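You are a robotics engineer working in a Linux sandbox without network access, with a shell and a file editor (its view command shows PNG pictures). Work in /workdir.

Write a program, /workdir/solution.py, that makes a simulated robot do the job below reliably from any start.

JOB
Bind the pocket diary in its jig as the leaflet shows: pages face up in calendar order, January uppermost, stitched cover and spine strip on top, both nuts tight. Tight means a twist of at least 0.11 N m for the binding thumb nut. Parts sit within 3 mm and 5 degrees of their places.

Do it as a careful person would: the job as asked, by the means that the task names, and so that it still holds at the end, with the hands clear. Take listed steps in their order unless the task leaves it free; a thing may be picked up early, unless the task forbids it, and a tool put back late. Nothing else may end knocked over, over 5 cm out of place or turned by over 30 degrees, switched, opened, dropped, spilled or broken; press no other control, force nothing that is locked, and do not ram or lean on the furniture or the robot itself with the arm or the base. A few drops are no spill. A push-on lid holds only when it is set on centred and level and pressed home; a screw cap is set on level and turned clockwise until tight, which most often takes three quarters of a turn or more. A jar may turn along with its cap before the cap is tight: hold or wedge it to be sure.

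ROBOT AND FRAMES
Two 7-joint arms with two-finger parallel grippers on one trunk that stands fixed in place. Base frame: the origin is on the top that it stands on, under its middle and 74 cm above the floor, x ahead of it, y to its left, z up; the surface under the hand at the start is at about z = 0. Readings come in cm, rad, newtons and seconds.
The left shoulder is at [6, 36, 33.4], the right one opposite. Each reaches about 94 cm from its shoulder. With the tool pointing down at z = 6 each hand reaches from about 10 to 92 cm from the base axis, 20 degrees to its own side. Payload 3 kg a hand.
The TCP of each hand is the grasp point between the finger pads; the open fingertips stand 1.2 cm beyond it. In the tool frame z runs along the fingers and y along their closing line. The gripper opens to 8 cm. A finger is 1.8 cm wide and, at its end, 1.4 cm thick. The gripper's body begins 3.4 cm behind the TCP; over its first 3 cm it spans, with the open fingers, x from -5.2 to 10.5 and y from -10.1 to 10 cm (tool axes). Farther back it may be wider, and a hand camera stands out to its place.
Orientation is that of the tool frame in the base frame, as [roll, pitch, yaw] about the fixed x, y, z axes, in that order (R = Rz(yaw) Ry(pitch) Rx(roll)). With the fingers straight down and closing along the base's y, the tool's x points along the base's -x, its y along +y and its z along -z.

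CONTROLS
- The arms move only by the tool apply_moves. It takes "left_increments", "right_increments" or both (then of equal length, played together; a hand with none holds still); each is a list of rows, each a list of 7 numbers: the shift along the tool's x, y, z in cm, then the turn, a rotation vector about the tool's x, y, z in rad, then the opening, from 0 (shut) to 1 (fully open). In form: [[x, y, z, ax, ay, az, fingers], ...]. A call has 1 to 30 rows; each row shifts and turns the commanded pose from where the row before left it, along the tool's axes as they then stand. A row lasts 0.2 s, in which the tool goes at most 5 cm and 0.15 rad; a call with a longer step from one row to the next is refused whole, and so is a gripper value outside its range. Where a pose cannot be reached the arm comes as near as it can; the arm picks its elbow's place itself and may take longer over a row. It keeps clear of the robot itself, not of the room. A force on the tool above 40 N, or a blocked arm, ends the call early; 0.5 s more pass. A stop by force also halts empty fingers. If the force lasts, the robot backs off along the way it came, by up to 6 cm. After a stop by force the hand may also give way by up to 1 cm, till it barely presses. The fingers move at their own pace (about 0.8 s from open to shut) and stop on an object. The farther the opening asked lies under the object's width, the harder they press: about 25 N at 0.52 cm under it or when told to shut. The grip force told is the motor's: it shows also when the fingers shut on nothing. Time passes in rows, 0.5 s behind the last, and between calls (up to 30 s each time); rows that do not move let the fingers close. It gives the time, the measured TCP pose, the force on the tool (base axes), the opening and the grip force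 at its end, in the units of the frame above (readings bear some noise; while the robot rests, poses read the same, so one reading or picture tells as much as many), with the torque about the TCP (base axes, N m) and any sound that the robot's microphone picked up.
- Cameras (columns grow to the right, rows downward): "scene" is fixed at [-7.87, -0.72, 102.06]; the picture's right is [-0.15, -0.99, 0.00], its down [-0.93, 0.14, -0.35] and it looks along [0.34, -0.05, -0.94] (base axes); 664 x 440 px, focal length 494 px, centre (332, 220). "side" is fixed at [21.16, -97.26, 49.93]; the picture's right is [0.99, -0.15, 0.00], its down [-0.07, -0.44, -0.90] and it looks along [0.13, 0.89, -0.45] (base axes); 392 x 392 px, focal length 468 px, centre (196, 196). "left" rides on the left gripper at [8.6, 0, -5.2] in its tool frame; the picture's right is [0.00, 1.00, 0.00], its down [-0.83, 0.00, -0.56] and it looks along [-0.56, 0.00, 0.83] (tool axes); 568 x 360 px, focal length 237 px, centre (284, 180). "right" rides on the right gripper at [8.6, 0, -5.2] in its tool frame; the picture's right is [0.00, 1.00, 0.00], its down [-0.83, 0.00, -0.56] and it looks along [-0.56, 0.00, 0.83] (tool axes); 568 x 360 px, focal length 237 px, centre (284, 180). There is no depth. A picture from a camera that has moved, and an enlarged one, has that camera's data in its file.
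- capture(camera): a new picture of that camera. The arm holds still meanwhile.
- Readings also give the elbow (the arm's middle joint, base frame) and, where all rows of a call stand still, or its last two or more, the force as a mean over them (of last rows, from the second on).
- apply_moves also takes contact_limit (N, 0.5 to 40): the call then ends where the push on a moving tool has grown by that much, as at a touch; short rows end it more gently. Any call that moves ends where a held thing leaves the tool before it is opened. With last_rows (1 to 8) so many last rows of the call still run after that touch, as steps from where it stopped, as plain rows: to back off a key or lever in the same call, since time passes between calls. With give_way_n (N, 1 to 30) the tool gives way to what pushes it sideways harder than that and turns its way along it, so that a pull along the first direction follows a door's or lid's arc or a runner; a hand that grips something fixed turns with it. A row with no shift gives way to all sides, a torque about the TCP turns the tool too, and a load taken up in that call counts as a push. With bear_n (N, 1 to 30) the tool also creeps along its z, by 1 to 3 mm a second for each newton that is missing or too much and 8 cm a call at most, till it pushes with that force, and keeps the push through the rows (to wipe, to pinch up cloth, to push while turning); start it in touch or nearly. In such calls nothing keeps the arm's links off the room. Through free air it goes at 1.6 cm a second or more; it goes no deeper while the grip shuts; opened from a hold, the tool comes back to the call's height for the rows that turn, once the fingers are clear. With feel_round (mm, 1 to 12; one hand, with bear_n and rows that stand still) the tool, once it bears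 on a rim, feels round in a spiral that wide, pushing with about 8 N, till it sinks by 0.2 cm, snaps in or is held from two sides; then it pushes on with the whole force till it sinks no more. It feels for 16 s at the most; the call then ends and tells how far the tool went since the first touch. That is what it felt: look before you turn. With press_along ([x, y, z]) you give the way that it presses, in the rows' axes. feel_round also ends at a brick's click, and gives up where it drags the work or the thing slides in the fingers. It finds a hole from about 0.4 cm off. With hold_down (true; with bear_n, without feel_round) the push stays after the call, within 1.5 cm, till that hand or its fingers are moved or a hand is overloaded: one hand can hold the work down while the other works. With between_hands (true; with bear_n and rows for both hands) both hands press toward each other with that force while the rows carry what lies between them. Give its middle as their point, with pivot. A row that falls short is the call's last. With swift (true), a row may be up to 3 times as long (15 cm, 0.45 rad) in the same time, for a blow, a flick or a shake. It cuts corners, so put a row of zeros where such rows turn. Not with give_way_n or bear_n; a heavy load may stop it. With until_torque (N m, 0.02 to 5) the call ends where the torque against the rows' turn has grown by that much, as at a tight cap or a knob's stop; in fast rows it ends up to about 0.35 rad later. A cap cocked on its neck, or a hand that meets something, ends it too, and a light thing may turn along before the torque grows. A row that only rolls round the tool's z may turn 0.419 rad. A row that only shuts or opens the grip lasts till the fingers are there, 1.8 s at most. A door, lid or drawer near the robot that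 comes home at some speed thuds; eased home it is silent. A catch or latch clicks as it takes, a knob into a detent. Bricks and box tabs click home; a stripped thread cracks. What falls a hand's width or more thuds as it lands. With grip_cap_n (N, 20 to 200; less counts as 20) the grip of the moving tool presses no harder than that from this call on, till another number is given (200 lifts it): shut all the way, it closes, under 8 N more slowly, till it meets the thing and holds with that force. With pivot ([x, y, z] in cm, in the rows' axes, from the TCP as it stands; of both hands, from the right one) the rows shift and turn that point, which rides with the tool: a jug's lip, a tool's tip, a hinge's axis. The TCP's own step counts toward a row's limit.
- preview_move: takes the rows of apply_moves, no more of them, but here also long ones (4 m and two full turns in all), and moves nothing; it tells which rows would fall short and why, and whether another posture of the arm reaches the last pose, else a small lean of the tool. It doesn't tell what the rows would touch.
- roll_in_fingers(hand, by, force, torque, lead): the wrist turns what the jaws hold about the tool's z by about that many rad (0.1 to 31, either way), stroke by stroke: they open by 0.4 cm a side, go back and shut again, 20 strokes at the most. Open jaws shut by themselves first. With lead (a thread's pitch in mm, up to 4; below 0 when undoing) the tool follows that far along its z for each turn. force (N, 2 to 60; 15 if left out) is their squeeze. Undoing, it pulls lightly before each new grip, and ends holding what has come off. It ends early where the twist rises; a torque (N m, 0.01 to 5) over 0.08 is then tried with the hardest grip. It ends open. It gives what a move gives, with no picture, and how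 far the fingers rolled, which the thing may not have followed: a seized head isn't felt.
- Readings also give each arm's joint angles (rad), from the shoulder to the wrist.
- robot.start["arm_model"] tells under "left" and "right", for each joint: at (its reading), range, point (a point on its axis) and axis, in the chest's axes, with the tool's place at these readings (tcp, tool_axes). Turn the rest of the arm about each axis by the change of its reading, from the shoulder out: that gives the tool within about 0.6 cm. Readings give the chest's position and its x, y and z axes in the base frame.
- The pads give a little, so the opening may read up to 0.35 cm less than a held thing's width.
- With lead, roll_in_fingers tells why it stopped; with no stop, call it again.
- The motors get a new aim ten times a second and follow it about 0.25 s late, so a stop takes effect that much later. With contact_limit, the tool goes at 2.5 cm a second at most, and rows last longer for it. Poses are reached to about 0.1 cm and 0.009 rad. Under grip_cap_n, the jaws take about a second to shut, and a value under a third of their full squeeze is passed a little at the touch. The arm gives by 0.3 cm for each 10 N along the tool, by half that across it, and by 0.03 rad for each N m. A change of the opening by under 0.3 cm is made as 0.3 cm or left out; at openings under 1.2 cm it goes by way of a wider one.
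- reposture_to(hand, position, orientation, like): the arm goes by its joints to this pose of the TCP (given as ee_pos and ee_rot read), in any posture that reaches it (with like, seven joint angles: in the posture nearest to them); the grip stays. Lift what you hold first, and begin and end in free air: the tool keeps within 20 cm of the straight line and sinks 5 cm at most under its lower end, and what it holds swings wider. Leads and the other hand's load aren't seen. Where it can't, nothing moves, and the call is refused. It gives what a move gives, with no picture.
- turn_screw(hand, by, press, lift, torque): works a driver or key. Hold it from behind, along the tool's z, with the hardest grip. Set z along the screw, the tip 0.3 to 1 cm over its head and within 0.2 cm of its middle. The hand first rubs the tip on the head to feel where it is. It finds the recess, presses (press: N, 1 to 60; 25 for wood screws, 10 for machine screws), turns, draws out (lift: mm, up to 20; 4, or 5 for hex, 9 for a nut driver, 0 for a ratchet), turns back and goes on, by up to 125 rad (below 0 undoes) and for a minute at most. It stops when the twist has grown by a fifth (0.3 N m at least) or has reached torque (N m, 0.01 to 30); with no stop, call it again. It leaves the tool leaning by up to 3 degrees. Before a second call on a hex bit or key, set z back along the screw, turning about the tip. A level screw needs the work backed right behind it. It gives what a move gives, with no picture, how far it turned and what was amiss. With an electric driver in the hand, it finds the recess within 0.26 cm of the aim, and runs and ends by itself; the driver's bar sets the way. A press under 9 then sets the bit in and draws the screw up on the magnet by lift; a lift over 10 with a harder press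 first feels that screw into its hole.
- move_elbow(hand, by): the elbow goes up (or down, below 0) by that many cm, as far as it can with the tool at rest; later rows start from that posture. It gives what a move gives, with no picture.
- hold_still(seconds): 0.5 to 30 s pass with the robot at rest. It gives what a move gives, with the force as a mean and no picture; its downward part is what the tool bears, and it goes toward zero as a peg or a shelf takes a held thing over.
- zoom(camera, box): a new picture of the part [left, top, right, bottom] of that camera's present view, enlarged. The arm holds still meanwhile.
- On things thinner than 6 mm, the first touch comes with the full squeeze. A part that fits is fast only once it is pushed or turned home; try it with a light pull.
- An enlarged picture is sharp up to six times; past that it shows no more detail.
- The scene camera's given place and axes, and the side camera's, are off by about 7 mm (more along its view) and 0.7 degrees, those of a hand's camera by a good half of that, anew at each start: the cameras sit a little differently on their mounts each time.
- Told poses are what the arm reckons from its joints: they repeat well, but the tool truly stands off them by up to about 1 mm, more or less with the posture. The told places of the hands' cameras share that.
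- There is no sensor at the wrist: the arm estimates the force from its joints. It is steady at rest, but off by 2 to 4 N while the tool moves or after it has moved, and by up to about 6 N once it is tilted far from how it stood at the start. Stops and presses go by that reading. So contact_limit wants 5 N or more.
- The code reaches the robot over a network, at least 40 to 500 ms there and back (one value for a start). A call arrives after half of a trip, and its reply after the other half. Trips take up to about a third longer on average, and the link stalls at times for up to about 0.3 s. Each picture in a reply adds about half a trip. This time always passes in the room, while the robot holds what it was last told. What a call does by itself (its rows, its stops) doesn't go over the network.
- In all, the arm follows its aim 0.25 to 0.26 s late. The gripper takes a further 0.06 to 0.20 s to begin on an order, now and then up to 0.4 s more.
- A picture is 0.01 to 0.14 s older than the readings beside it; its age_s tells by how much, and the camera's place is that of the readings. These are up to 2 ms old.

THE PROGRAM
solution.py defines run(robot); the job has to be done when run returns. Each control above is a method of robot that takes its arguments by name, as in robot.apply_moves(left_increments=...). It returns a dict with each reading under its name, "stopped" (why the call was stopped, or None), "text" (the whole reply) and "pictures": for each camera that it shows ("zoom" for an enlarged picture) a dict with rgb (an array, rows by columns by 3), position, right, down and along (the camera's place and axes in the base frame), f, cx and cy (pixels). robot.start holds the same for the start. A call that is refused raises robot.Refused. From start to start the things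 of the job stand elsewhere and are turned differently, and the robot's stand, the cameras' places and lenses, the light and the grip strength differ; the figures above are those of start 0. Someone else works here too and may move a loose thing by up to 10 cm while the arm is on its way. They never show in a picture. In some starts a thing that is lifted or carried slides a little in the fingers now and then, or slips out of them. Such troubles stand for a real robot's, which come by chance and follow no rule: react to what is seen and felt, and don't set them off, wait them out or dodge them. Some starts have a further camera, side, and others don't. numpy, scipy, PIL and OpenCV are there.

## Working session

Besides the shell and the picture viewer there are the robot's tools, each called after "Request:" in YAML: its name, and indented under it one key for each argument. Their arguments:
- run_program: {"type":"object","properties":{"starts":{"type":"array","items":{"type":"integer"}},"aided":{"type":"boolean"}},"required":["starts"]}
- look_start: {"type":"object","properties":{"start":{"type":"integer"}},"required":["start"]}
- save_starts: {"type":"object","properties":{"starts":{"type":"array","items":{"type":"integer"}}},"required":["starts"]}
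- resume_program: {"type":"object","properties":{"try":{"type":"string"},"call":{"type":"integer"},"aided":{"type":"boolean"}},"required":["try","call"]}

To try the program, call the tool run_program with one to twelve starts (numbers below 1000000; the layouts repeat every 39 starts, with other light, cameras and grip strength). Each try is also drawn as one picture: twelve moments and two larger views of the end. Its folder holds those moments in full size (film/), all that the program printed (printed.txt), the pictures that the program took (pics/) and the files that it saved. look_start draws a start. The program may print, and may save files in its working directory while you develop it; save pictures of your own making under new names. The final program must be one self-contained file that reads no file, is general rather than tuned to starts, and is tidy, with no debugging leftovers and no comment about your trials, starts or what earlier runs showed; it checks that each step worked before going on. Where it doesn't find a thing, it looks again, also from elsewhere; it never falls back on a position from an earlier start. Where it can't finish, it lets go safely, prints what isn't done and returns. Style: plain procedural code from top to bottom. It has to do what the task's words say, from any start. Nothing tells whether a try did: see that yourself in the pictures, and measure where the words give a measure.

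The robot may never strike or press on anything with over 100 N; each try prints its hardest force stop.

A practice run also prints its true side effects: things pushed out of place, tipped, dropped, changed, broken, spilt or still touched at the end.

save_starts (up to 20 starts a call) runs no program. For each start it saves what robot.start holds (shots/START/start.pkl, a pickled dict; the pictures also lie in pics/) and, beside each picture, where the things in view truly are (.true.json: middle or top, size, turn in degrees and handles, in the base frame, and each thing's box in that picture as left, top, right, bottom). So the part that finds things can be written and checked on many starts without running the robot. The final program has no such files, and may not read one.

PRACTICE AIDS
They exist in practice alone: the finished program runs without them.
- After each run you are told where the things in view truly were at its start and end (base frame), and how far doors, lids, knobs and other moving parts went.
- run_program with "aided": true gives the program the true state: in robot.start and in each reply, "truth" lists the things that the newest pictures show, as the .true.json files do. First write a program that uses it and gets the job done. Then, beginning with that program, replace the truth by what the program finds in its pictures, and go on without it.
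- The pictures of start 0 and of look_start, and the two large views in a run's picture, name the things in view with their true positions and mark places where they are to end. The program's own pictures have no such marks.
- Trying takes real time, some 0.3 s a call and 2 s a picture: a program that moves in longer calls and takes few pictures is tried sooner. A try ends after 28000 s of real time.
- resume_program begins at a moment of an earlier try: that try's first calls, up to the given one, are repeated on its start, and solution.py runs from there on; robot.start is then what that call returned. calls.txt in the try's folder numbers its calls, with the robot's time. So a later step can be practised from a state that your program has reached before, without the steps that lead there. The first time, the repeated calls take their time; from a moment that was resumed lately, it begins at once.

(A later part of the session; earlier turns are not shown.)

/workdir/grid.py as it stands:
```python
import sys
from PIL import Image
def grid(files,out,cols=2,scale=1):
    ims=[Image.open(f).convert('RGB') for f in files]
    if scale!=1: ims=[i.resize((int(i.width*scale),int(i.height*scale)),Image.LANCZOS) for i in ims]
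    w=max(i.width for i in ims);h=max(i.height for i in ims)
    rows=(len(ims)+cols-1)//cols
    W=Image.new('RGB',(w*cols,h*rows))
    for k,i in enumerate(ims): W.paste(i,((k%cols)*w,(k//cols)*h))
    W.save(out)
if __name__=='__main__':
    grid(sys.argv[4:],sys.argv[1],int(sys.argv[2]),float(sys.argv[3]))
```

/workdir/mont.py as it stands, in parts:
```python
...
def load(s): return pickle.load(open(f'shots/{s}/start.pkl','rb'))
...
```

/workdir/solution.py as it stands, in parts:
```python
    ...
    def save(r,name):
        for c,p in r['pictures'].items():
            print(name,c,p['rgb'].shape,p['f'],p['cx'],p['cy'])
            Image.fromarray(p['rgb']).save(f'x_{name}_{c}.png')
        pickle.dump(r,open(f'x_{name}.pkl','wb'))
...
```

View /workdir/view/a.png

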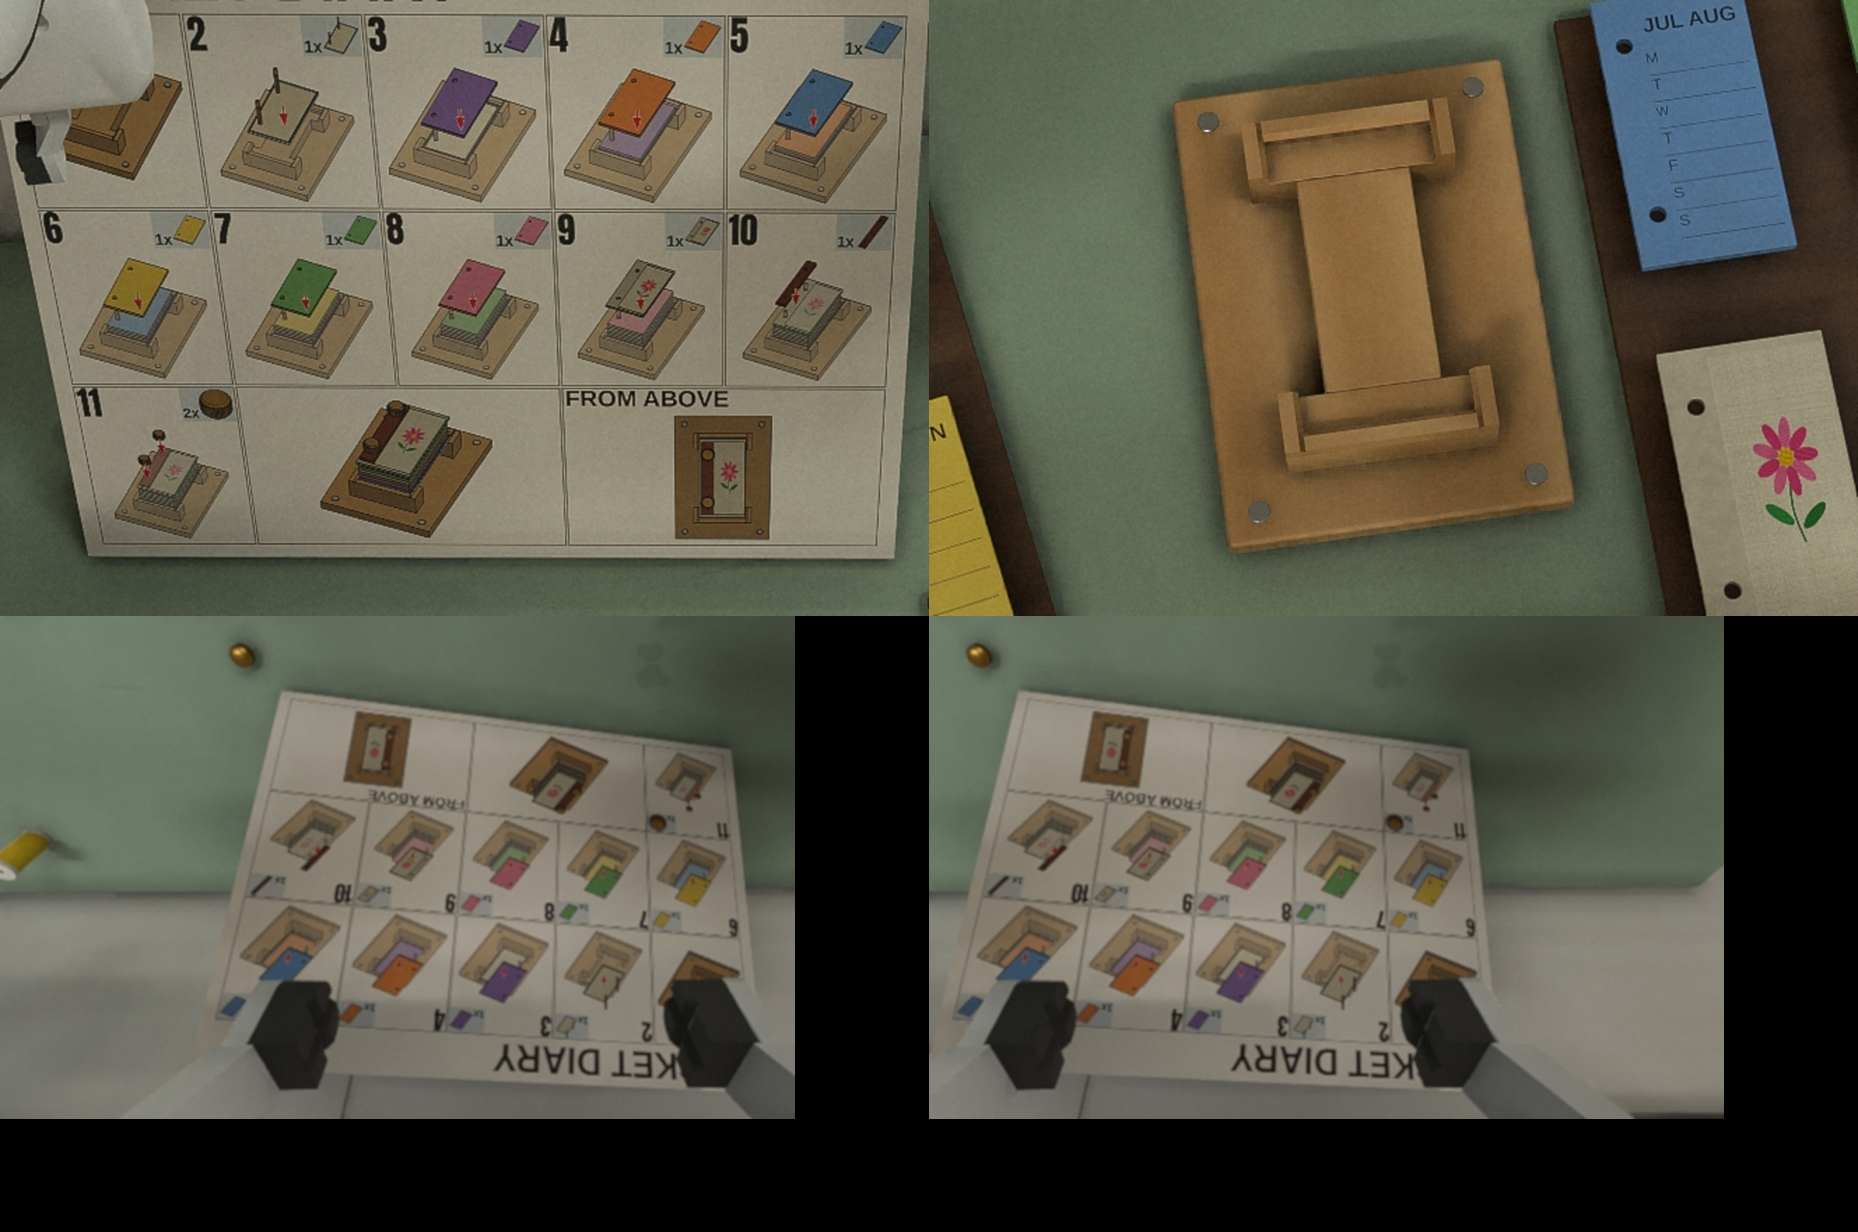

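View /workdir/view/b.png

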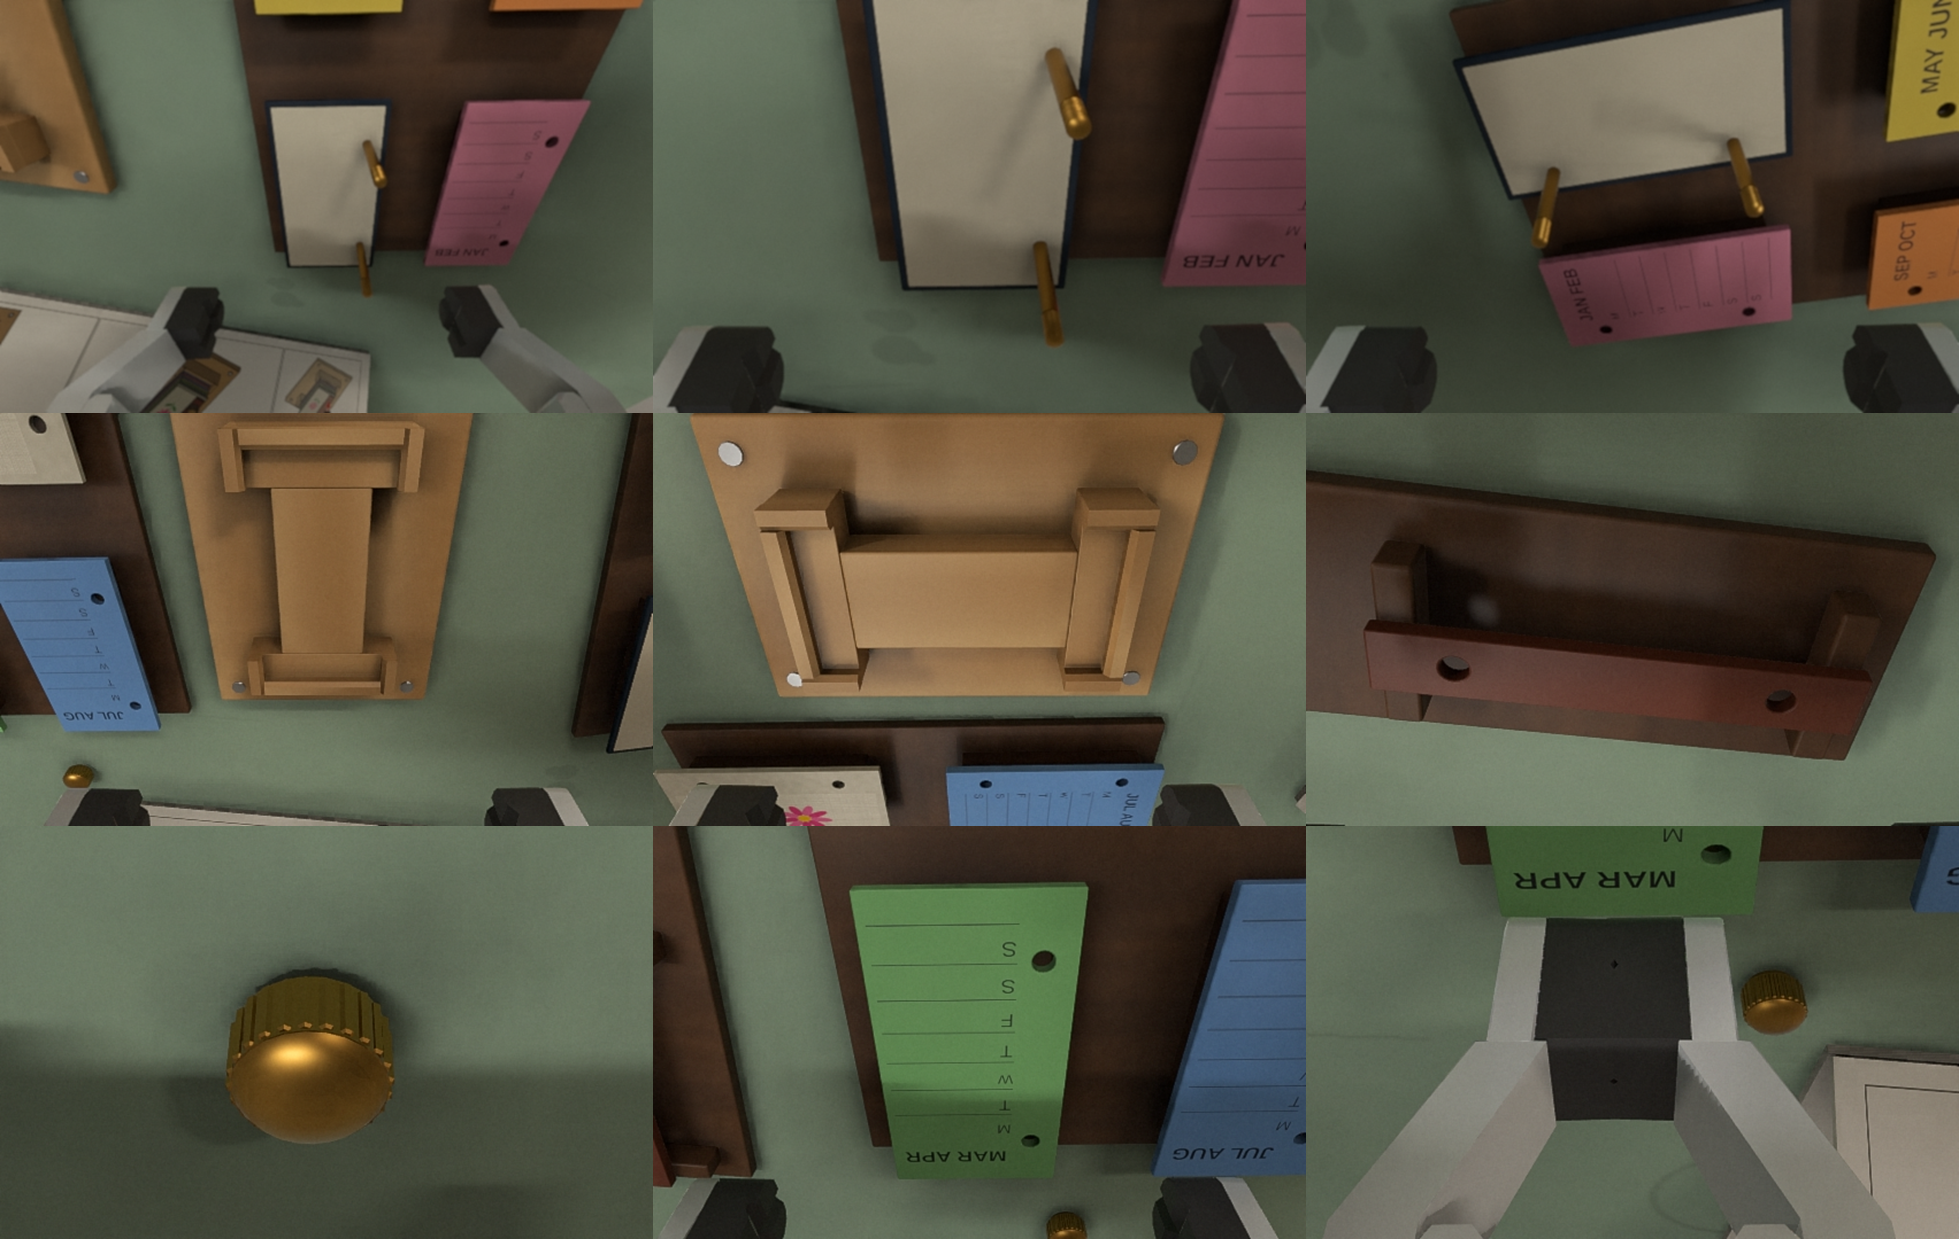

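```bash
cd /workdir; ls runs/004_start0/film; grep -v "^left_\|^right_\|^chest\|^clock" runs/004_start0/printed.txt | head -60; python3 - <<'E'
import pickle
r=pickle.load(open('/workdir/runs/004_start0/x_backz.pkl','rb'))
print(r.keys()); print(r['text']); print({k:v for k,v in r['pictures']['zoom'].items() if k!='rgb'})
r=pickle.load(open('/workdir/runs/004_start0/x_back.pkl','rb'))
print(r.keys()); print(r['text']); print({k:v for k,v in r['pictures']['left'].items() if k!='rgb'}); print(r['truth'][:3])
E
```

```text
00_0s.png
01_5s.png
02_11s.png
03_11s.png
04_16s.png
05_22s.png
06_28s.png
07_33s.png
08_38s.png
09_38s.png
10_44s.png
11_47s.png
3.18 times; it has an f, cx and cy of its own
leaf zoom (440, 664, 3) 1569.2 508.3 698.9
jig zoom (440, 664, 3) 2173.3 362.8 264.0
side zoom (392, 392, 3) 965.0 198.1 115.5
left joints allow a turn about the tool's z of: [4.887, -2.269]
left joints allow a turn about the tool's z of: [4.363, -1.222]
taken
leafhand left (360, 568, 3) 236.9 284.0 180.0
leafhandA zoom (360, 568, 3) 294.0 352.6 173.8
leafhandB zoom (360, 568, 3) 294.0 215.4 173.8
left joints allow a turn about the tool's z of: [5.061, -2.269]
left joints allow a turn about the tool's z of: [4.538, -1.222]
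back left (360, 568, 3) 236.9 284.0 180.0
backz zoom (360, 568, 3) 448.8 282.1 151.6
left joints allow a turn about the tool's z of: [5.76, 0.0]
back2 left (360, 568, 3) 236.9 284.0 180.0
back2z zoom (360, 568, 3) 448.8 282.1 151.6
left joints allow a turn about the tool's z of: [4.712, -2.443]
right joints allow a turn about the tool's z of: [1.222, -4.363]
jigh right (360, 568, 3) 236.9 284.0 180.0
jighz zoom (360, 568, 3) 370.7 282.4 203.5
right joints allow a turn about the tool's z of: [0.349, -5.934]
jigh2 right (360, 568, 3) 236.9 284.0 180.0
jigh2z zoom (360, 568, 3) 406.1 282.3 188.6
right joints allow a turn about the tool's z of: [1.396, -5.061]
right joints allow a turn about the tool's z of: [1.396, -5.061]
strip right (360, 568, 3) 236.9 284.0 180.0
stripz zoom (360, 568, 3) 568.5 281.6 168.0
right joints allow a turn about the tool's z of: [3.316, -3.142]
right joints allow a turn about the tool's z of: [3.316, -2.618]
nut right (360, 568, 3) 236.9 284.0 180.0
nutz zoom (360, 568, 3) 947.5 284.0 0.0
right joints allow a turn about the tool's z of: [3.316, -3.142]
right joints allow a turn about the tool's z of: [2.618, -3.84]
page right (360, 568, 3) 236.9 284.0 180.0
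pagez zoom (360, 568, 3) 406.1 282.3 171.4
right joints allow a turn about the tool's z of: [2.618, -3.84]
shut right (360, 568, 3) 236.9 284.0 180.0
shutz zoom (360, 568, 3) 655.9 281.2 -138.5
dict_keys(['stopped', 'text', '1.89 times; it has an f, cx and cy of its own', 'truth', 'pictures'])
1.89 times; it has an f, cx and cy of its own
{'position': array([28.96, 12.58, 15.34]), 'right': array([-0.1751,  0.9845,  0.0012]), 'down': array([0.8164, 0.1445, 0.5593]), 'along': array([ 0.5504,  0.0989, -0.829 ]), 'f': 448.8, 'cx': 282.1, 'cy': 151.6, 'age_s': 0.045}
dict_keys(['stopped', 'text', 'taken', 'truth', 'pictures'])
taken
{'position': array([28.97, 12.58, 15.36]), 'right': array([-0.1751,  0.9845,  0.0014]), 'down': array([0.8164, 0.1444, 0.5592]), 'along': array([ 0.5504,  0.099 , -0.829 ]), 'f': 236.9, 'cx': 284.0, 'cy': 180.0, 'age_s': 0.028}
[{'name': 'back cover', 'centre': [37.4, 14.1, 4.1], 'size': [5.8, 10.8, 4.2], 'yaw': -80.0, 'tilt': 0, 'foot_top_z': [2.0, 6.2]}, {'name': 'purple page block', 'centre': [22.3, -26.4, 2.2], 'size': [5.5, 10.4, 0.4], 'yaw': -89.0, 'tilt': 0, 'foot_top_z': [2.0, 2.4]}, {'name': 'orange page block', 'centre': [22.2, 20.5, 2.2], 'size': [5.5, 10.4, 0.4], 'yaw': -80.0, 'tilt': 0, 'foot_top_z': [2.0, 2.4]}]
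```

View /workdir/runs/004_start0/film.png

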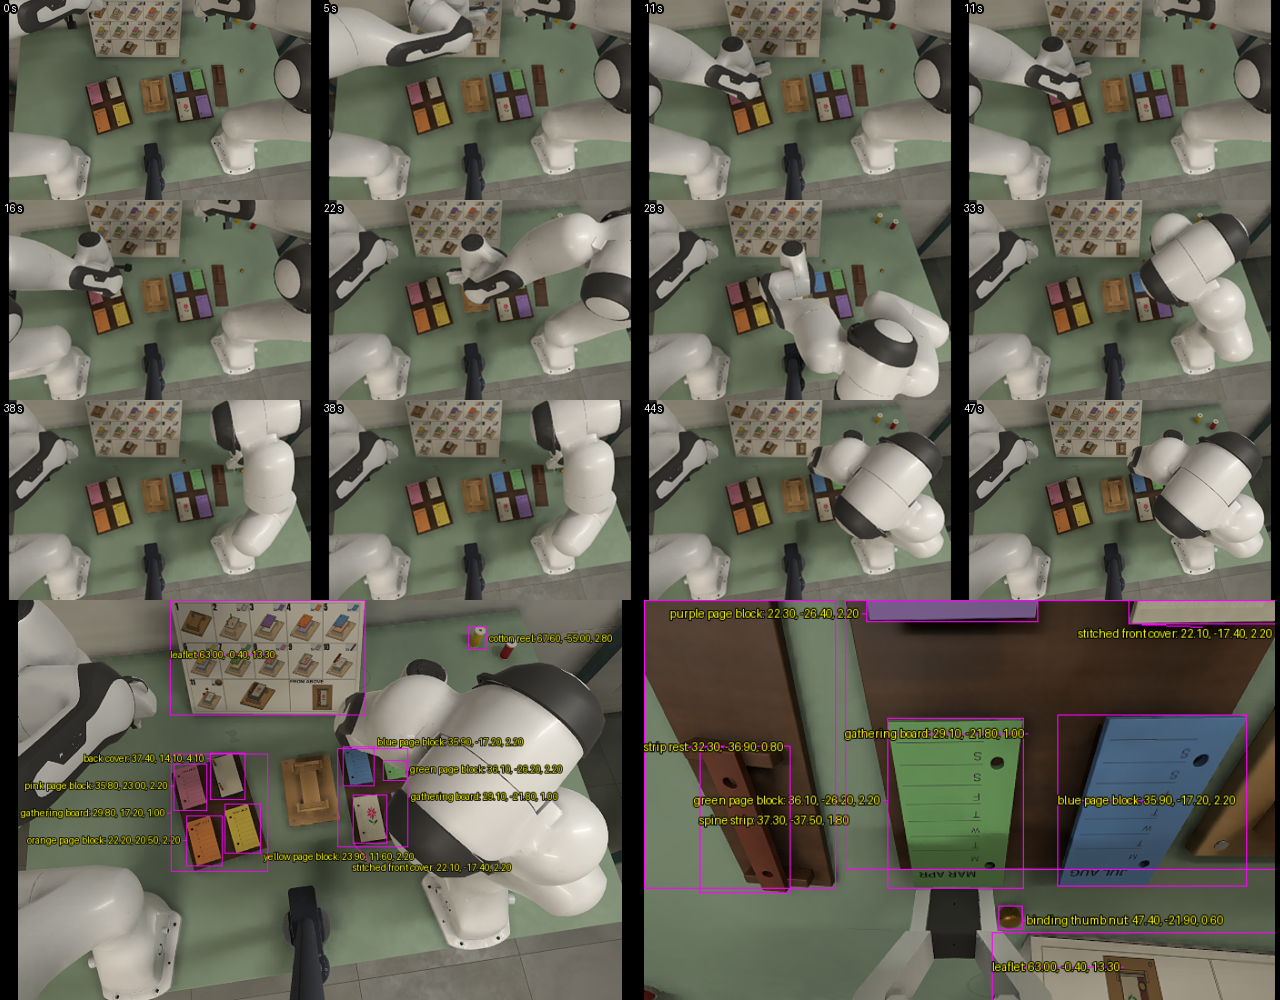

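```bash
cd /workdir; cat > dev.py <<'E'
import json,glob,pickle,numpy as np,cv2
from PIL import Image
def load(s): return pickle.load(open(f'/workdir/shots/{s}/start.pkl','rb'))
def truth(s):
    T={}
    for f in glob.glob(f'/workdir/shots/{s}/pics/*.true.json'):
        for t in json.load(open(f))['things']:
            T[(t['name'],tuple(t['centre']))]=t
    return list(T.values())
def pic(path):
    d=json.load(open(path.replace('.png','.json')))
    for k in ('position','right','down','along'): d[k]=np.array(d[k])
    d['rgb']=np.array(Image.open(path).convert('RGB')); return d
def proj(p,X):
    d=np.atleast_2d(X)-p['position']; z=d@p['along']
    return np.stack([p['cx']+p['f']*(d@p['right'])/z,p['cy']+p['f']*(d@p['down'])/z],-1)
def sheet(ims,out,cols):
    h=max(i.shape[0] for i in ims);w=max(i.shape[1] for i in ims)
    rows=(len(ims)+cols-1)//cols
    W=np.zeros((rows*h,cols*w,3),np.uint8)
    for k,i in enumerate(ims): W[(k//cols)*h:(k//cols)*h+i.shape[0],(k%cols)*w:(k%cols)*w+i.shape[1]]=i
    Image.fromarray(W).save(out)
E
python3 - <<'E'
from dev import *
for s in range(40):
    for t in truth(s):
        if t.get('tilt',0) or ('nut' in t['name'] and t['centre'][2]>0.65): print(s,{k:v for k,v in t.items() if k!='box'})
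ims=[]
for s in range(6):
    d=load(s)
    for c in ('left','right'):
        ims.append(d['pictures'][c]['rgb'][220:360,80:490])
sheet(ims,'view/a.png',4)
from scipy.spatial.transform import Rotation as Rot
for s in range(4):
    d=load(s)
    for h in ('left','right'):
        R=Rot.from_euler('xyz',d[h+'_ee_rot']).as_matrix(); p=d['pictures'][h]
        print(s,h,(R.T@(p['position']-d[h+'_ee_pos'])).round(2),(R.T@p['right']).round(4),(R.T@p['along']).round(4), np.round(d[h+'_ee_pos']))
E
```

```text
7 {'name': 'binding thumb nut', 'centre': [27.6, -36.2, 1.2], 'size': [1.8, 1.8, 1.2], 'yaw': 49.0, 'tilt': 0, 'foot_top_z': [0.6, 1.9]}
19 {'name': 'binding thumb nut', 'centre': [26.6, -24.9, 0.9], 'size': [1.8, 1.8, 1.2], 'yaw': 169.0, 'tilt': 33, 'foot_top_z': [-0.3, 2.0]}
21 {'name': 'binding thumb nut', 'centre': [29.1, -43.3, 0.9], 'size': [1.8, 1.8, 1.2], 'yaw': 12.0, 'tilt': 41, 'foot_top_z': [-0.3, 2.1]}
29 {'name': 'binding thumb nut', 'centre': [25.6, -61.0, 1.2], 'size': [1.8, 1.8, 1.2], 'yaw': -124.0, 'tilt': 0, 'foot_top_z': [0.6, 1.9]}
34 {'name': 'binding thumb nut', 'centre': [26.5, -31.5, 0.9], 'size': [1.8, 1.8, 1.2], 'yaw': -143.0, 'tilt': 42, 'foot_top_z': [-0.3, 2.1]}
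34 {'name': 'binding thumb nut', 'centre': [38.4, -34.2, 0.8], 'size': [1.8, 1.8, 1.2], 'yaw': -101.0, 'tilt': 17, 'foot_top_z': [-0.2, 1.8]}
35 {'name': 'binding thumb nut', 'centre': [36.7, -43.3, 1.2], 'size': [1.8, 1.8, 1.2], 'yaw': -18.0, 'tilt': 0, 'foot_top_z': [0.6, 1.9]}
36 {'name': 'binding thumb nut', 'centre': [27.8, -33.9, 0.9], 'size': [1.8, 1.8, 1.2], 'yaw': -111.0, 'tilt': 37, 'foot_top_z': [-0.3, 2.1]}
0 left [ 8.58 -0.   -5.38] [4.e-04 1.e+00 3.e-04] [-5.630e-01  1.000e-04  8.264e-01] [54. 20. 33.]
0 right [ 8.68 -0.05 -5.26] [-0.e+00  1.e+00  8.e-04] [-5.641e-01 -6.000e-04  8.257e-01] [ 50. -33.  28.]
1 left [ 8.66  0.01 -5.28] [ 1.e-03  1.e+00 -7.e-04] [-0.5627  0.0011  0.8268] [53.  0. 35.]
1 right [ 8.61 -0.04 -5.23] [4.e-04 1.e+00 3.e-04] [-0.5625  0.      0.8269] [ 47. -34.  30.]
2 left [ 8.61  0.01 -5.3 ] [-1.3e-03  1.0e+00  1.0e-04] [-5.607e-01 -8.000e-04  8.280e-01] [65. 20. 30.]
2 right [ 8.73 -0.   -5.24] [2.e-04 1.e+00 1.e-03] [-5.606e-01 -8.000e-04  8.280e-01] [ 47. -33.  28.]
3 left [ 8.65  0.03 -5.28] [-5.e-04  1.e+00  6.e-04] [-5.624e-01 -7.000e-04  8.269e-01] [42. 50. 36.]
3 right [ 8.64 -0.06 -5.26] [-0.001   1.      0.0012] [-0.5619 -0.0016  0.8272] [58. -1. 28.]
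```

View /workdir/view/a.png

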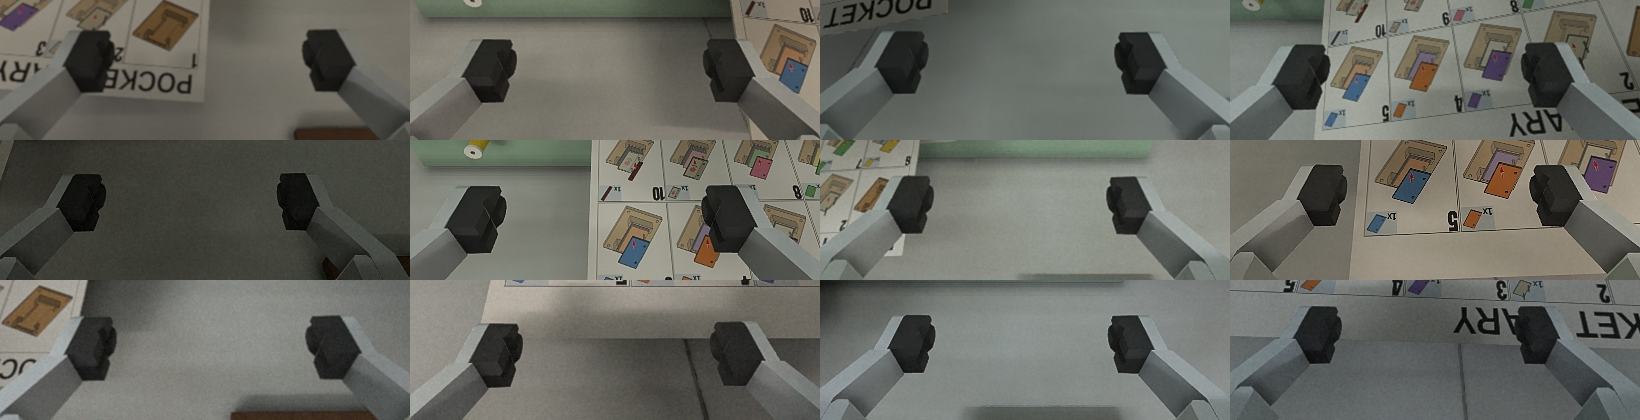

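```bash
cd /workdir; mkdir -p exp; cat > exp/lib.py <<'E'
import numpy as np, pickle, cv2
from scipy.spatial.transform import Rotation as Rot
from PIL import Image
S={}
def pose(h):
    r=S['last']; return np.array(r[h+'_ee_pos']), Rot.from_euler('xyz',r[h+'_ee_rot']).as_matrix()
def down(yaw,tilt=0): return Rot.from_euler('z',yaw,degrees=True).as_matrix()@Rot.from_euler('y',tilt,degrees=True).as_matrix()@np.diag([-1.,1,-1])
def init(robot):
    S['robot']=robot; S['last']=robot.start; S['log']=[]; S['g']={h:min(1,robot.start[h+'_width']/8) for h in('left','right')}
def brief(r,h):
    p,R=pose(h); e=Rot.from_matrix(R@np.diag([-1.,1,-1])).as_euler('xyz',degrees=True)
    extra=[l for l in r['text'].split('\n') if not l.startswith(('left_','right_','chest','clock')) and 'joints allow' not in l]
    return f"t={r['clock']} {h} p={p} e={e.round(2)} F={r[h+'_force']} T={r[h+'_wrist_torque']} w={r[h+'_width']} gf={r[h+'_gripper_force']} {extra} {r['stopped'] or ''}"
def call(name,h,quiet=False,**k):
    r=getattr(S['robot'],name)(**k); S['last']=r
    if not quiet: print(name[:6],brief(r,h))
    return r
def rows_to(h,p,R,g,step=4,turn=.14,n=None):
    p0,R0=pose(h); p=np.array(p,float)
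    rv=Rot.from_matrix(R0.T@R).as_rotvec()
    n=n or int(max(np.linalg.norm(p-p0)/step,np.linalg.norm(rv)/turn))+1
    rows=[];Rc=R0
    for i in range(n):
        rows.append([float(v) for v in list(Rc.T@(p-p0)/n)+list(rv/n)+[g]]); Rc=Rc@Rot.from_rotvec(rv/n).as_matrix()
    return rows
def go(h,p,R,g=None,step=4,turn=.14,still=0,quiet=False,**k):
    if g is not None: S['g'][h]=g
    g=S['g'][h]
    rows=rows_to(h,p,R,g,step,turn)+[[0,0,0,0,0,0,g]]*still
    for i in range(0,len(rows),30):
        r=call('apply_moves',h,quiet,**{h+'_increments':rows[i:i+30]},**k)
        if r['stopped']: break
    return r
def grip(h,g,n=1,**k):
    S['g'][h]=g
    return call('apply_moves',h,**{h+'_increments':[[0,0,0,0,0,0,g]]*n},**k)
def snap(h,name,box=None):
    r=S['robot'].zoom(camera=h,box=[int(b) for b in box]) if box is not None else S['robot'].capture(camera=h)
    p=r['pictures']['zoom' if box is not None else h]
    if h in('left','right'):
        p['tool']=pose(h); p['hand']=h; p['q']=S['last'][h+'_joint angles']; p['width']=S['last'][h+'_width']
    p['truth']=r.get('truth')
    pickle.dump(p,open(f'x_{name}.pkl','wb')); Image.fromarray(p['rgb']).save(f'x_{name}.png')
    return p
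CAMP=np.array([8.65,0,-5.27]); CAMR=np.array([[0,1,0],[-.8269,0,-.5624],[-.5624,0,.8269]])
def px(h,X):
    p,R=pose(h); d=CAMR@(R.T@(np.array(X)-p)-CAMP); return np.array([284+236.9*d[0]/d[2],180+236.9*d[1]/d[2]])
def zoomat(h,name,X,k):
    u,v=px(h,X); w,hh=284/k,180/k
    u=np.clip(u,w,568-w); v=np.clip(v,hh,360-hh)
    return snap(h,name,[u-w,v-hh,u+w,v+hh])
E
cat > exp/e2.py <<'E'
def run(robot):
    init(robot)
    h='left'
    go(h,[40,20,30],down(0))
    go(h,[37.4,14.1,12],down(10))
    go(h,[37.4,16.1,9],down(10))
    zoomat(h,'post1',[33.6,15.4,5.2],6); zoomat(h,'post2',[40.6,16.7,5.2],6)
    go(h,[37.4,14.1,12],down(0,-30))
    go(h,[36,15.4,9.5],down(0,-40))
    snap(h,'post3w'); zoomat(h,'post3',[40.6,16.7,5.2],6)
    snap(h,'fingerL',[140,230,260,330])
    go(h,[34,5,15],down(0))
    k=0
    for z,yaws in((15,(0,-45,-90,-135,-180+20)),(11,(-135,-90,-45,0,30))):
        for y in yaws:
            go(h,[31,-5,z],down(y)); print(S['last'][h+'_joint angles'])
            snap(h,f'jig{k}'); zoomat(h,f'jigz{k}',[31,-5,1.5],1.5); k+=1
    for d in ([4,0,0],[-4,0,0],[0,5,0],[0,-5,0]):
        go(h,np.array([31,-5,11])+d,down(0)); snap(h,f'jig{k}');k+=1
    T=np.array([31,-5,9.])
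    for i in range(5): go(h,T,down(0))
    for i in range(3): call('hold_still',h,seconds=1)
    for d in (0.02,0.02,0.05,0.05,0.1,-0.02,-0.02,-0.05,-0.05,-0.1,0,0):
        print(d); call('apply_moves',h,left_increments=[[d,0,0,0,0,0,1]])
    for d in (0.02,0.02,0.05,0.05,0.1,-0.02,-0.02,-0.05,-0.05,-0.1):
        print(d); call('apply_moves',h,left_increments=[[0,d,0,0,0,0,1]])
    for d in (0.2,0.2,0.2,0.5,0.5,-1,-1):
        print(d); call('apply_moves',h,left_increments=[[0,0,d,0,0,0,1]])
    for d in (.003,.003,.003,.01,-.003,-.003,-.01):
        print(d); call('apply_moves',h,left_increments=[[0,0,0,0,0,d,1]])
    print(robot.preview_move(left_increments=[[0,-80,0,0,0,0,1]]))
    print(robot.preview_move(left_increments=[[0,-5,0,0,0,0,1]]))
    print(robot.preview_move(left_increments=[[25,0,0,0,0,0,1],[5,0,5,0,0,0,1]]))
E
cat exp/lib.py exp/e2.py > solution.py
```

```text
(no output)
```

Request:
run_program:
  starts: [0]
  aided: true

```text
start 0: the program ran to its end; ended at 98 s after 96 calls; force stops 0; side effects: none; picture: runs/005_start0/film.png
truly, at the start (base frame, cm): back cover middle [37.4, 14.1, 4.1], turned -80.0 degrees; purple page block middle [22.3, -26.4, 2.2], turned -89.0 degrees; orange page block middle [22.2, 20.5, 2.2], turned -80.0 degrees; blue page block middle [35.9, -17.2, 2.2], turned -89.0 degrees; yellow page block middle [23.9, 11.6, 2.2], turned -80.0 degrees; green page block middle [36.1, -26.2, 2.2], turned -89.0 degrees; pink page block middle [35.8, 23.0, 2.2], turned -80.0 degrees; stitched front cover middle [22.1, -17.4, 2.2], turned -89.0 degrees; spine strip middle [37.3, -37.5, 1.8], turned -97.0 degrees; binding thumb nut middle [47.4, -21.9, 0.6], turned -172.0 degrees; binding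 thumb nut middle [38.3, -49.5, 0.6], turned -27.0 degrees; strip rest middle [32.3, -36.9, 0.8], turned -97.0 degrees; leaflet middle [63.0, -0.4, 13.3], turned -98.0 degrees; gathering board middle [29.1, -21.8, 1.0], turned -89.0 degrees; cotton reel middle [67.6, -55.0, 2.8], turned -90.0 degrees; cotton reel middle [62.6, -62.0, 2.8], turned -90.0 degrees
truly, at the end (base frame, cm): back cover middle [37.4, 14.1, 4.1], turned -80.0 degrees; purple page block middle [22.3, -26.4, 2.2], turned -89.0 degrees; orange page block middle [22.2, 20.5, 2.2], turned -80.0 degrees; blue page block middle [35.9, -17.2, 2.2], turned -89.0 degrees; yellow page block middle [23.9, 11.6, 2.2], turned -80.0 degrees; green page block middle [36.1, -26.2, 2.2], turned -89.0 degrees; pink page block middle [35.8, 23.0, 2.2], turned -80.0 degrees; stitched front cover middle [22.1, -17.4, 2.2], turned -89.0 degrees; spine strip middle [37.3, -37.5, 1.8], turned -97.0 degrees; binding thumb nut middle [47.4, -21.9, 0.6], turned -172.0 degrees; binding thumb nut middle [38.3, -49.5, 0.6], turned -27.0 degrees; gathering board middle [29.1, -21.8, 1.0], turned -89.0 degrees; gathering board middle [29.8, 17.2, 1.0], turned -80.0 degrees; leaflet middle [63.0, -0.4, 13.3], turned -98.0 degrees; strip rest middle [32.3, -36.9, 0.8], turned -97.0 degrees; cotton reel middle [67.6, -55.0, 2.8], turned -90.0 degrees
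d fall short: row 2 (row 2: the arm would meet the robot's body; short by 4.7 cm and 0.0 rad; no clear posture reaches the last pose from here)", 'left hand would fall short': "row 2 (row 2: the arm would meet the robot's body; short by 4.7 cm and 0.0 rad; no clear posture reaches the last pose from here)", 'truth': [{'name': 'back cover', 'centre': [37.4, 14.1, 4.1], 'size': [5.8, 10.8, 4.2], 'yaw': -80.0, 'tilt': 0, 'foot_top_z': [2.0, 6.2]}, {'name': 'purple page block', 'centre': [22.3, -26.4, 2.2], 'size': [5.5, 10.4, 0.4], 'yaw': -89.0, 'tilt': 0, 'foot_top_z': [2.0, 2.4]}, {'name': 'orange page block', 'centre': [22.2, 20.5, 2.2], 'size': [5.5, 10.4, 0.4], 'yaw': -80.0, 'tilt': 0, 'foot_top_z': [2.0, 2.4]}, {'name': 'blue page block', 'centre': [35.9, -17.2, 2.2], 'size': [5.5, 10.4, 0.4], 'yaw': -89.0, 'tilt': 0, 'foot_top_z': [2.0, 2.4]}, {'name': 'yellow page block', 'centre': [23.9, 11.6, 2.2], 'size': [5.5, 10.4, 0.4], 'yaw': -80.0, 'tilt': 0, 'foot_top_z': [2.0, 2.4]}, {'name': 'green page block', 'centre': [36.1, -26.2, 2.2], 'size': [5.5, 10.4, 0.4], 'yaw': -89.0, 'tilt': 0, 'foot_top_z': [2.0, 2.4]}, {'name': 'pink page block', 'centre': [35.8, 23.0, 2.2], 'size': [5.5, 10.4, 0.4], 'yaw': -80.0, 'tilt': 0, 'foot_top_z': [2.0, 2.4]}, {'name': 'stitched front cover', 'centre': [22.1, -17.4, 2.2], 'size': [5.8, 10.8, 0.3], 'yaw': -89.0, 'tilt': 0, 'foot_top_z': [2.0, 2.3]}, {'name': 'spine strip', 'centre': [37.3, -37.5, 1.8], 'size': [1.5, 10.0, 0.4], 'yaw': -97.0, 'tilt': 0, 'foot_top_z': [1.6, 2.0]}, {'name': 'binding thumb nut', 'centre': [47.4, -21.9, 0.6], 'size': [1.8, 1.8, 1.2], 'yaw': -172.0, 'tilt': 0, 'foot_top_z': [0.0, 1.3]}, {'name': 'binding thumb nut', 'centre': [38.3, -49.5, 0.6], 'size': [1.8, 1.8, 1.2], 'yaw': -27.0, 'tilt': 0, 'foot_top_z':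 [0.0, 1.3]}, {'name': 'gathering board', 'centre': [29.1, -21.8, 1.0], 'size': [17.0, 25.0, 2.0], 'yaw': -89.0, 'tilt': 0, 'foot_top_z': [0.0, 2.0]}, {'name': 'gathering board', 'centre': [29.8, 17.2, 1.0], 'size': [17.0, 25.0, 2.0], 'yaw': -80.0, 'tilt': 0, 'foot_top_z': [0.0, 2.0]}, {'name': 'leaflet', 'centre': [63.0, -0.4, 13.3], 'size': [42.0, 19.3, 26.5], 'yaw': -98.0, 'tilt': 0, 'foot_top_z': [0.0, 26.5]}, {'name': 'strip rest', 'centre': [32.3, -36.9, 0.8], 'size': [6.0, 22.0, 1.6], 'yaw': -97.0, 'tilt': 0, 'foot_top_z': [0.0, 1.6]}, {'name': 'cotton reel', 'centre': [67.6, -55.0, 2.8], 'size': [2.8, 2.7, 5.6], 'yaw': -90.0, 'tilt': 0, 'foot_top_z': [0.0, 5.6]}], 'pictures': {}}
```

```bash
cd /workdir/runs/005_start0; cut -c1-330 printed.txt | sed 's/ T=.*gf=[0-9.]*//; s/apply_ //' | paste -sd' ' | sed 's/ t=/\nt=/g' | cut -c1-700| tail -66 | sed 's/left //'; python3 ../../grid.py ../../view/a.png 3 1.15 x_post1.png x_post2.png x_post3.png x_fingerL.png x_jigz5.png x_jigz6.png x_jigz7.png x_jigz8.png x_jig8.png
```

```text
t=1.5 p=[39.99 20.04 30.03] e=[ 0.02 -0.29  0.09] F=[1.4, -0.1, 0.2] [] 
t=3.3 p=[37.24 14.   12.03] e=[-0.03  0.63 10.12] F=[-0.2, 2.1, 0.5] [] 
t=4.2 p=[37.43 16.08  9.01] e=[ 0.09  0.   10.12] F=[0.8, -0.2, 0.4] [] 
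t=9.6 p=[37.44 14.18 11.96] e=[ 3.000e-02 -3.031e+01 -3.800e-01] F=[1.5, 1.1, -0.8] [] 
t=11.0 p=[35.96 15.39  9.57] e=[ -0.32 -39.88   0.49] F=[1.0, 0.0, 1.4] [] 
t=14.5 p=[33.87  4.91 14.97] e=[ 0.49 -0.23 -0.38] F=[-0.2, 0.5, -0.3] [] 
t=15.8 p=[31.14 -4.99 14.99] e=[0.03 0.4  0.21] F=[1.0, 0.6, -0.3] []  [2.304, 0.401, -1.239, 2.426, 0.635, 0.684, 0.572]
t=18.9 p=[30.98 -4.97 15.05] e=[  0.09  -0.17 -45.01] F=[0.5, -0.2, -0.1] []  [2.183, 0.278, -1.121, 2.452, 0.44, 0.609, -0.075]
t=21.9 p=[31.03 -5.01 15.01] e=[ 9.000e-02 -4.000e-01 -9.016e+01] F=[-0.1, 1.5, -0.5] []  [2.018, 0.208, -0.965, 2.461, 0.321, 0.578, -0.782]
t=25.0 p=[30.96 -5.01 14.92] e=[-3.0000e-02  1.1000e-01 -1.3531e+02] F=[0.5, 0.0, -0.2] []  [1.881, 0.178, -0.833, 2.461, 0.241, 0.574, -1.508]
t=27.7 p=[31.01 -4.98 15.04] e=[-2.1000e-01 -1.1000e-01 -1.5966e+02] F=[0.4, 0.3, 0.1] []  [1.843, 0.169, -0.798, 2.459, 0.222, 0.579, -1.925]
t=30.5 p=[31.04 -4.97 10.98] e=[-9.0000e-02  1.1000e-01 -1.3479e+02] F=[0.7, 0.7, 1.1] []  [1.847, 0.314, -0.768, 2.447, 0.452, 0.51, -1.651]
t=33.6 p=[30.96 -5.05 10.97] e=[ 2.000e-02 -2.900e-01 -8.982e+01] F=[2.2, 0.9, 1.1] []  [1.981, 0.367, -0.89, 2.44, 0.581, 0.534, -0.956]
t=36.6 p=[31.02 -4.97 11.05] e=[  0.09  -0.17 -45.01] F=[0.8, 0.2, -0.7] []  [2.131, 0.456, -1.033, 2.424, 0.731, 0.597, -0.274]
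t=39.7 p=[31.   -5.1  11.01] e=[0.26 0.11 0.09] F=[0.3, 0.6, -0.4] []  [2.232, 0.565, -1.133, 2.398, 0.871, 0.686, 0.424]
t=42.4 p=[31.03 -4.97 10.94] e=[-0.03  0.11 29.71] F=[2.0, -0.1, 0.1] []  [2.29, 0.646, -1.192, 2.391, 0.976, 0.744, 0.874]
t=45.0 p=[34.93 -5.   11.07] e=[-0.09  0.   -0.38] F=[0.3, 1.7, 0.4] [] 
t=46.8 p=[27.04 -4.97 10.96] e=[ 0.09 -0.17  0.61] F=[0.8, -0.2, 0.2] [] 
t=48.5 p=[ 3.101e+01 -1.000e-02  1.101e+01] e=[-0.09  0.11 -0.09] F=[0.7, 0.5, -0.9] [] 
t=50.4 p=[ 30.98 -10.07  10.91] e=[0.32 0.   0.02] F=[0.9, 2.4, -0.5] [] 
t=52.0 p=[31.02 -5.05  9.09] e=[-0.32  0.11 -0.21] F=[0.3, -0.8, -1.0] [] 
t=53.0 p=[31.05 -4.99  8.92] e=[-0.09  0.   -0.09] F=[0.5, 0.5, -0.4] [] 
t=54.0 p=[30.93 -5.    9.06] e=[ 0.32 -0.11  0.32] F=[0.9, 0.4, -1.0] [] 
t=55.0 p=[31.04 -5.01  8.97] e=[ 0.21  0.   -0.21] F=[-0.2, 1.0, -0.6] [] 
t=56.0 p=[30.95 -4.97  9.  ] e=[-0.38  0.11 -0.21] F=[-0.3, 1.1, -0.5] []  hold_s
t=57.8 p=[30.95 -4.97  8.99] e=[-0.38  0.11 -0.21] F=[-0.4, 1.0, -0.4] []  hold_s
t=59.5 p=[30.95 -4.97  8.99] e=[-0.38  0.11 -0.21] F=[-0.5, 1.1, -0.6] []  hold_s
t=61.3 p=[30.95 -4.97  8.99] e=[-0.38  0.11 -0.21] F=[-0.3, 0.9, -0.5] []  0.02
t=62.3 p=[30.95 -4.97  8.99] e=[-0.38  0.11 -0.21] F=[-0.2, 1.3, -0.4] []  0.02
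t=63.2 p=[30.95 -4.97  8.99] e=[-0.38  0.11 -0.21] F=[-0.4, 1.0, -0.5] []  0.05
t=64.2 p=[30.85 -4.96  8.97] e=[-0.38  0.11 -0.21] F=[-0.1, 1.0, -1.2] []  0.05
t=65.2 p=[30.86 -4.96  8.97] e=[-0.38  0.11 -0.21] F=[0.1, 1.1, -1.3] []  0.1
t=66.1 p=[30.74 -4.96  8.98] e=[-0.38  0.11 -0.21] F=[1.1, 0.4, -0.2] []  -0.02
t=67.1 p=[30.74 -4.96  8.98] e=[-0.38  0.11 -0.21] F=[1.1, 0.5, -0.4] []  -0.02
t=68.1 p=[30.74 -4.96  8.98] e=[-0.38  0.11 -0.21] F=[1.2, 0.6, -0.2] []  -0.05
t=69.1 p=[30.86 -4.95  8.96] e=[-0.32  0.11 -0.21] F=[0.7, 0.8, -0.3] []  -0.05
t=70.0 p=[30.86 -4.95  8.96] e=[-0.38  0.11 -0.21] F=[0.8, 0.7, -0.2] []  -0.1
t=71.0 p=[30.97 -4.99  8.96] e=[-0.26  0.11 -0.21] F=[0.1, 0.9, -0.7] []  0
t=72.0 p=[30.97 -4.99  8.96] e=[-0.38  0.11 -0.21] F=[0.2, 0.8, -0.4] []  0
t=73.0 p=[30.97 -4.99  8.96] e=[-0.38  0.11 -0.21] F=[0.5, 0.7, -0.6] []  0.02
t=74.0 p=[30.97 -4.99  8.96] e=[-0.38  0.11 -0.21] F=[0.1, 0.8, -0.6] []  0.02
t=75.0 p=[30.97 -4.99  8.96] e=[-0.38  0.11 -0.21] F=[0.3, 0.7, -0.5] []  0.05
t=76.0 p=[30.96 -4.87  8.96] e=[-0.38  0.11 -0.21] F=[-0.2, -0.3, -0.8] []  0.05
t=76.9 p=[30.96 -4.87  8.96] e=[-0.38  0.11 -0.21] F=[0.0, -0.2, -0.7] []  0.1
t=77.9 p=[31.   -4.78  8.95] e=[-0.38  0.11 -0.21] F=[0.3, -0.2, -0.1] []  -0.02
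t=78.9 p=[31.   -4.78  8.94] e=[-0.38  0.11 -0.21] F=[0.4, -0.3, -0.1] []  -0.02
t=79.9 p=[31.   -4.78  8.95] e=[-0.38  0.11 -0.21] F=[0.6, 0.0, -0.2] []  -0.05
t=80.8 p=[31.   -4.78  8.95] e=[-0.38  0.11 -0.21] F=[0.5, -0.2, -0.2] []  -0.05
t=81.8 p=[30.99 -4.86  8.95] e=[-0.32  0.11 -0.21] F=[0.2, 0.5, 0.2] []  -0.1
t=82.8 p=[30.96 -4.98  8.96] e=[-0.32  0.11 -0.21] F=[0.4, 1.1, -0.2] []  0.2
t=83.8 p=[30.97 -4.96  8.84] e=[-0.32  0.11 -0.21] F=[1.2, 1.3, -0.3] []  0.2
t=84.8 p=[30.97 -4.98  8.65] e=[-0.32  0.11 -0.21] F=[0.9, 1.3, 0.6] []  0.2
t=85.8 p=[30.98 -4.98  8.44] e=[-0.32  0.11 -0.21] F=[0.9, 2.1, 0.8] []  0.5
t=86.8 p=[30.94 -4.99  7.9 ] e=[-0.32  0.11 -0.32] F=[1.0, 1.2, 1.1] []  0.5
t=87.8 p=[31.01 -4.97  7.39] e=[-0.32  0.   -0.21] F=[1.4, 0.5, 0.3] []  -1
t=88.8 p=[30.96 -4.99  8.39] e=[-0.38  0.11 -0.21] F=[1.6, 0.0, -0.6] []  -1
t=89.8 p=[30.98 -4.98  9.37] e=[-0.38  0.11 -0.21] F=[1.5, 0.4, -1.9] []  0.003
t=90.7 p=[30.97 -4.96  9.37] e=[-0.38  0.11 -0.21] F=[1.6, 0.6, -1.8] []  0.003
t=91.7 p=[30.97 -4.96  9.37] e=[-0.38  0.11 -0.21] F=[1.7, 0.6, -1.7] []  0.003
t=92.7 p=[30.97 -4.96  9.37] e=[-0.38  0.11 -0.21] F=[1.6, 0.6, -1.8] []  0.01
t=93.7 p=[30.97 -4.96  9.36] e=[-0.32  0.11 -1.12] F=[0.9, 0.9, -1.7] []  -0.003
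t=94.8 p=[30.97 -4.96  9.36] e=[-0.32  0.11 -1.12] F=[1.0, 0.7, -1.8] []  -0.003
t=95.7 p=[30.96 -4.97  9.36] e=[-0.38  0.11 -0.61] F=[1.3, 1.0, -1.7] []  -0.01
t=96.7 p=[30.96 -4.97  9.35] e=[-0.38  0.11 -0.09] F=[0.7, 1.1, -1.2] []  {'stopped': None, 'text': 'left hand would fall short: row 1 (row 1: the arm is stretched; short by 44.1 cm and 0.0 rad; no clear posture reaches the last pose from here)', 'left hand would fall short': 'row 1 (row 1: the arm is stretched; short by 44.1 cm and 0.0 rad; no clear posture reaches the last pose from here)', 'truth': {'stopped': None, 'text': 'every row is in reach', 'every row is in reach': '', 'truth': [{'name': 'back cover', 'centre': [37.4, 14.1, 4.1], 'size': [5.8, 10.8, 4.2], 'yaw': -80.0, 'tilt': 0, 'foot_top_z': [2.0, 6.2]}, {'name': 'purple page block', 'centre': [22.3, -26.4, 2.2], 'size': [5
```

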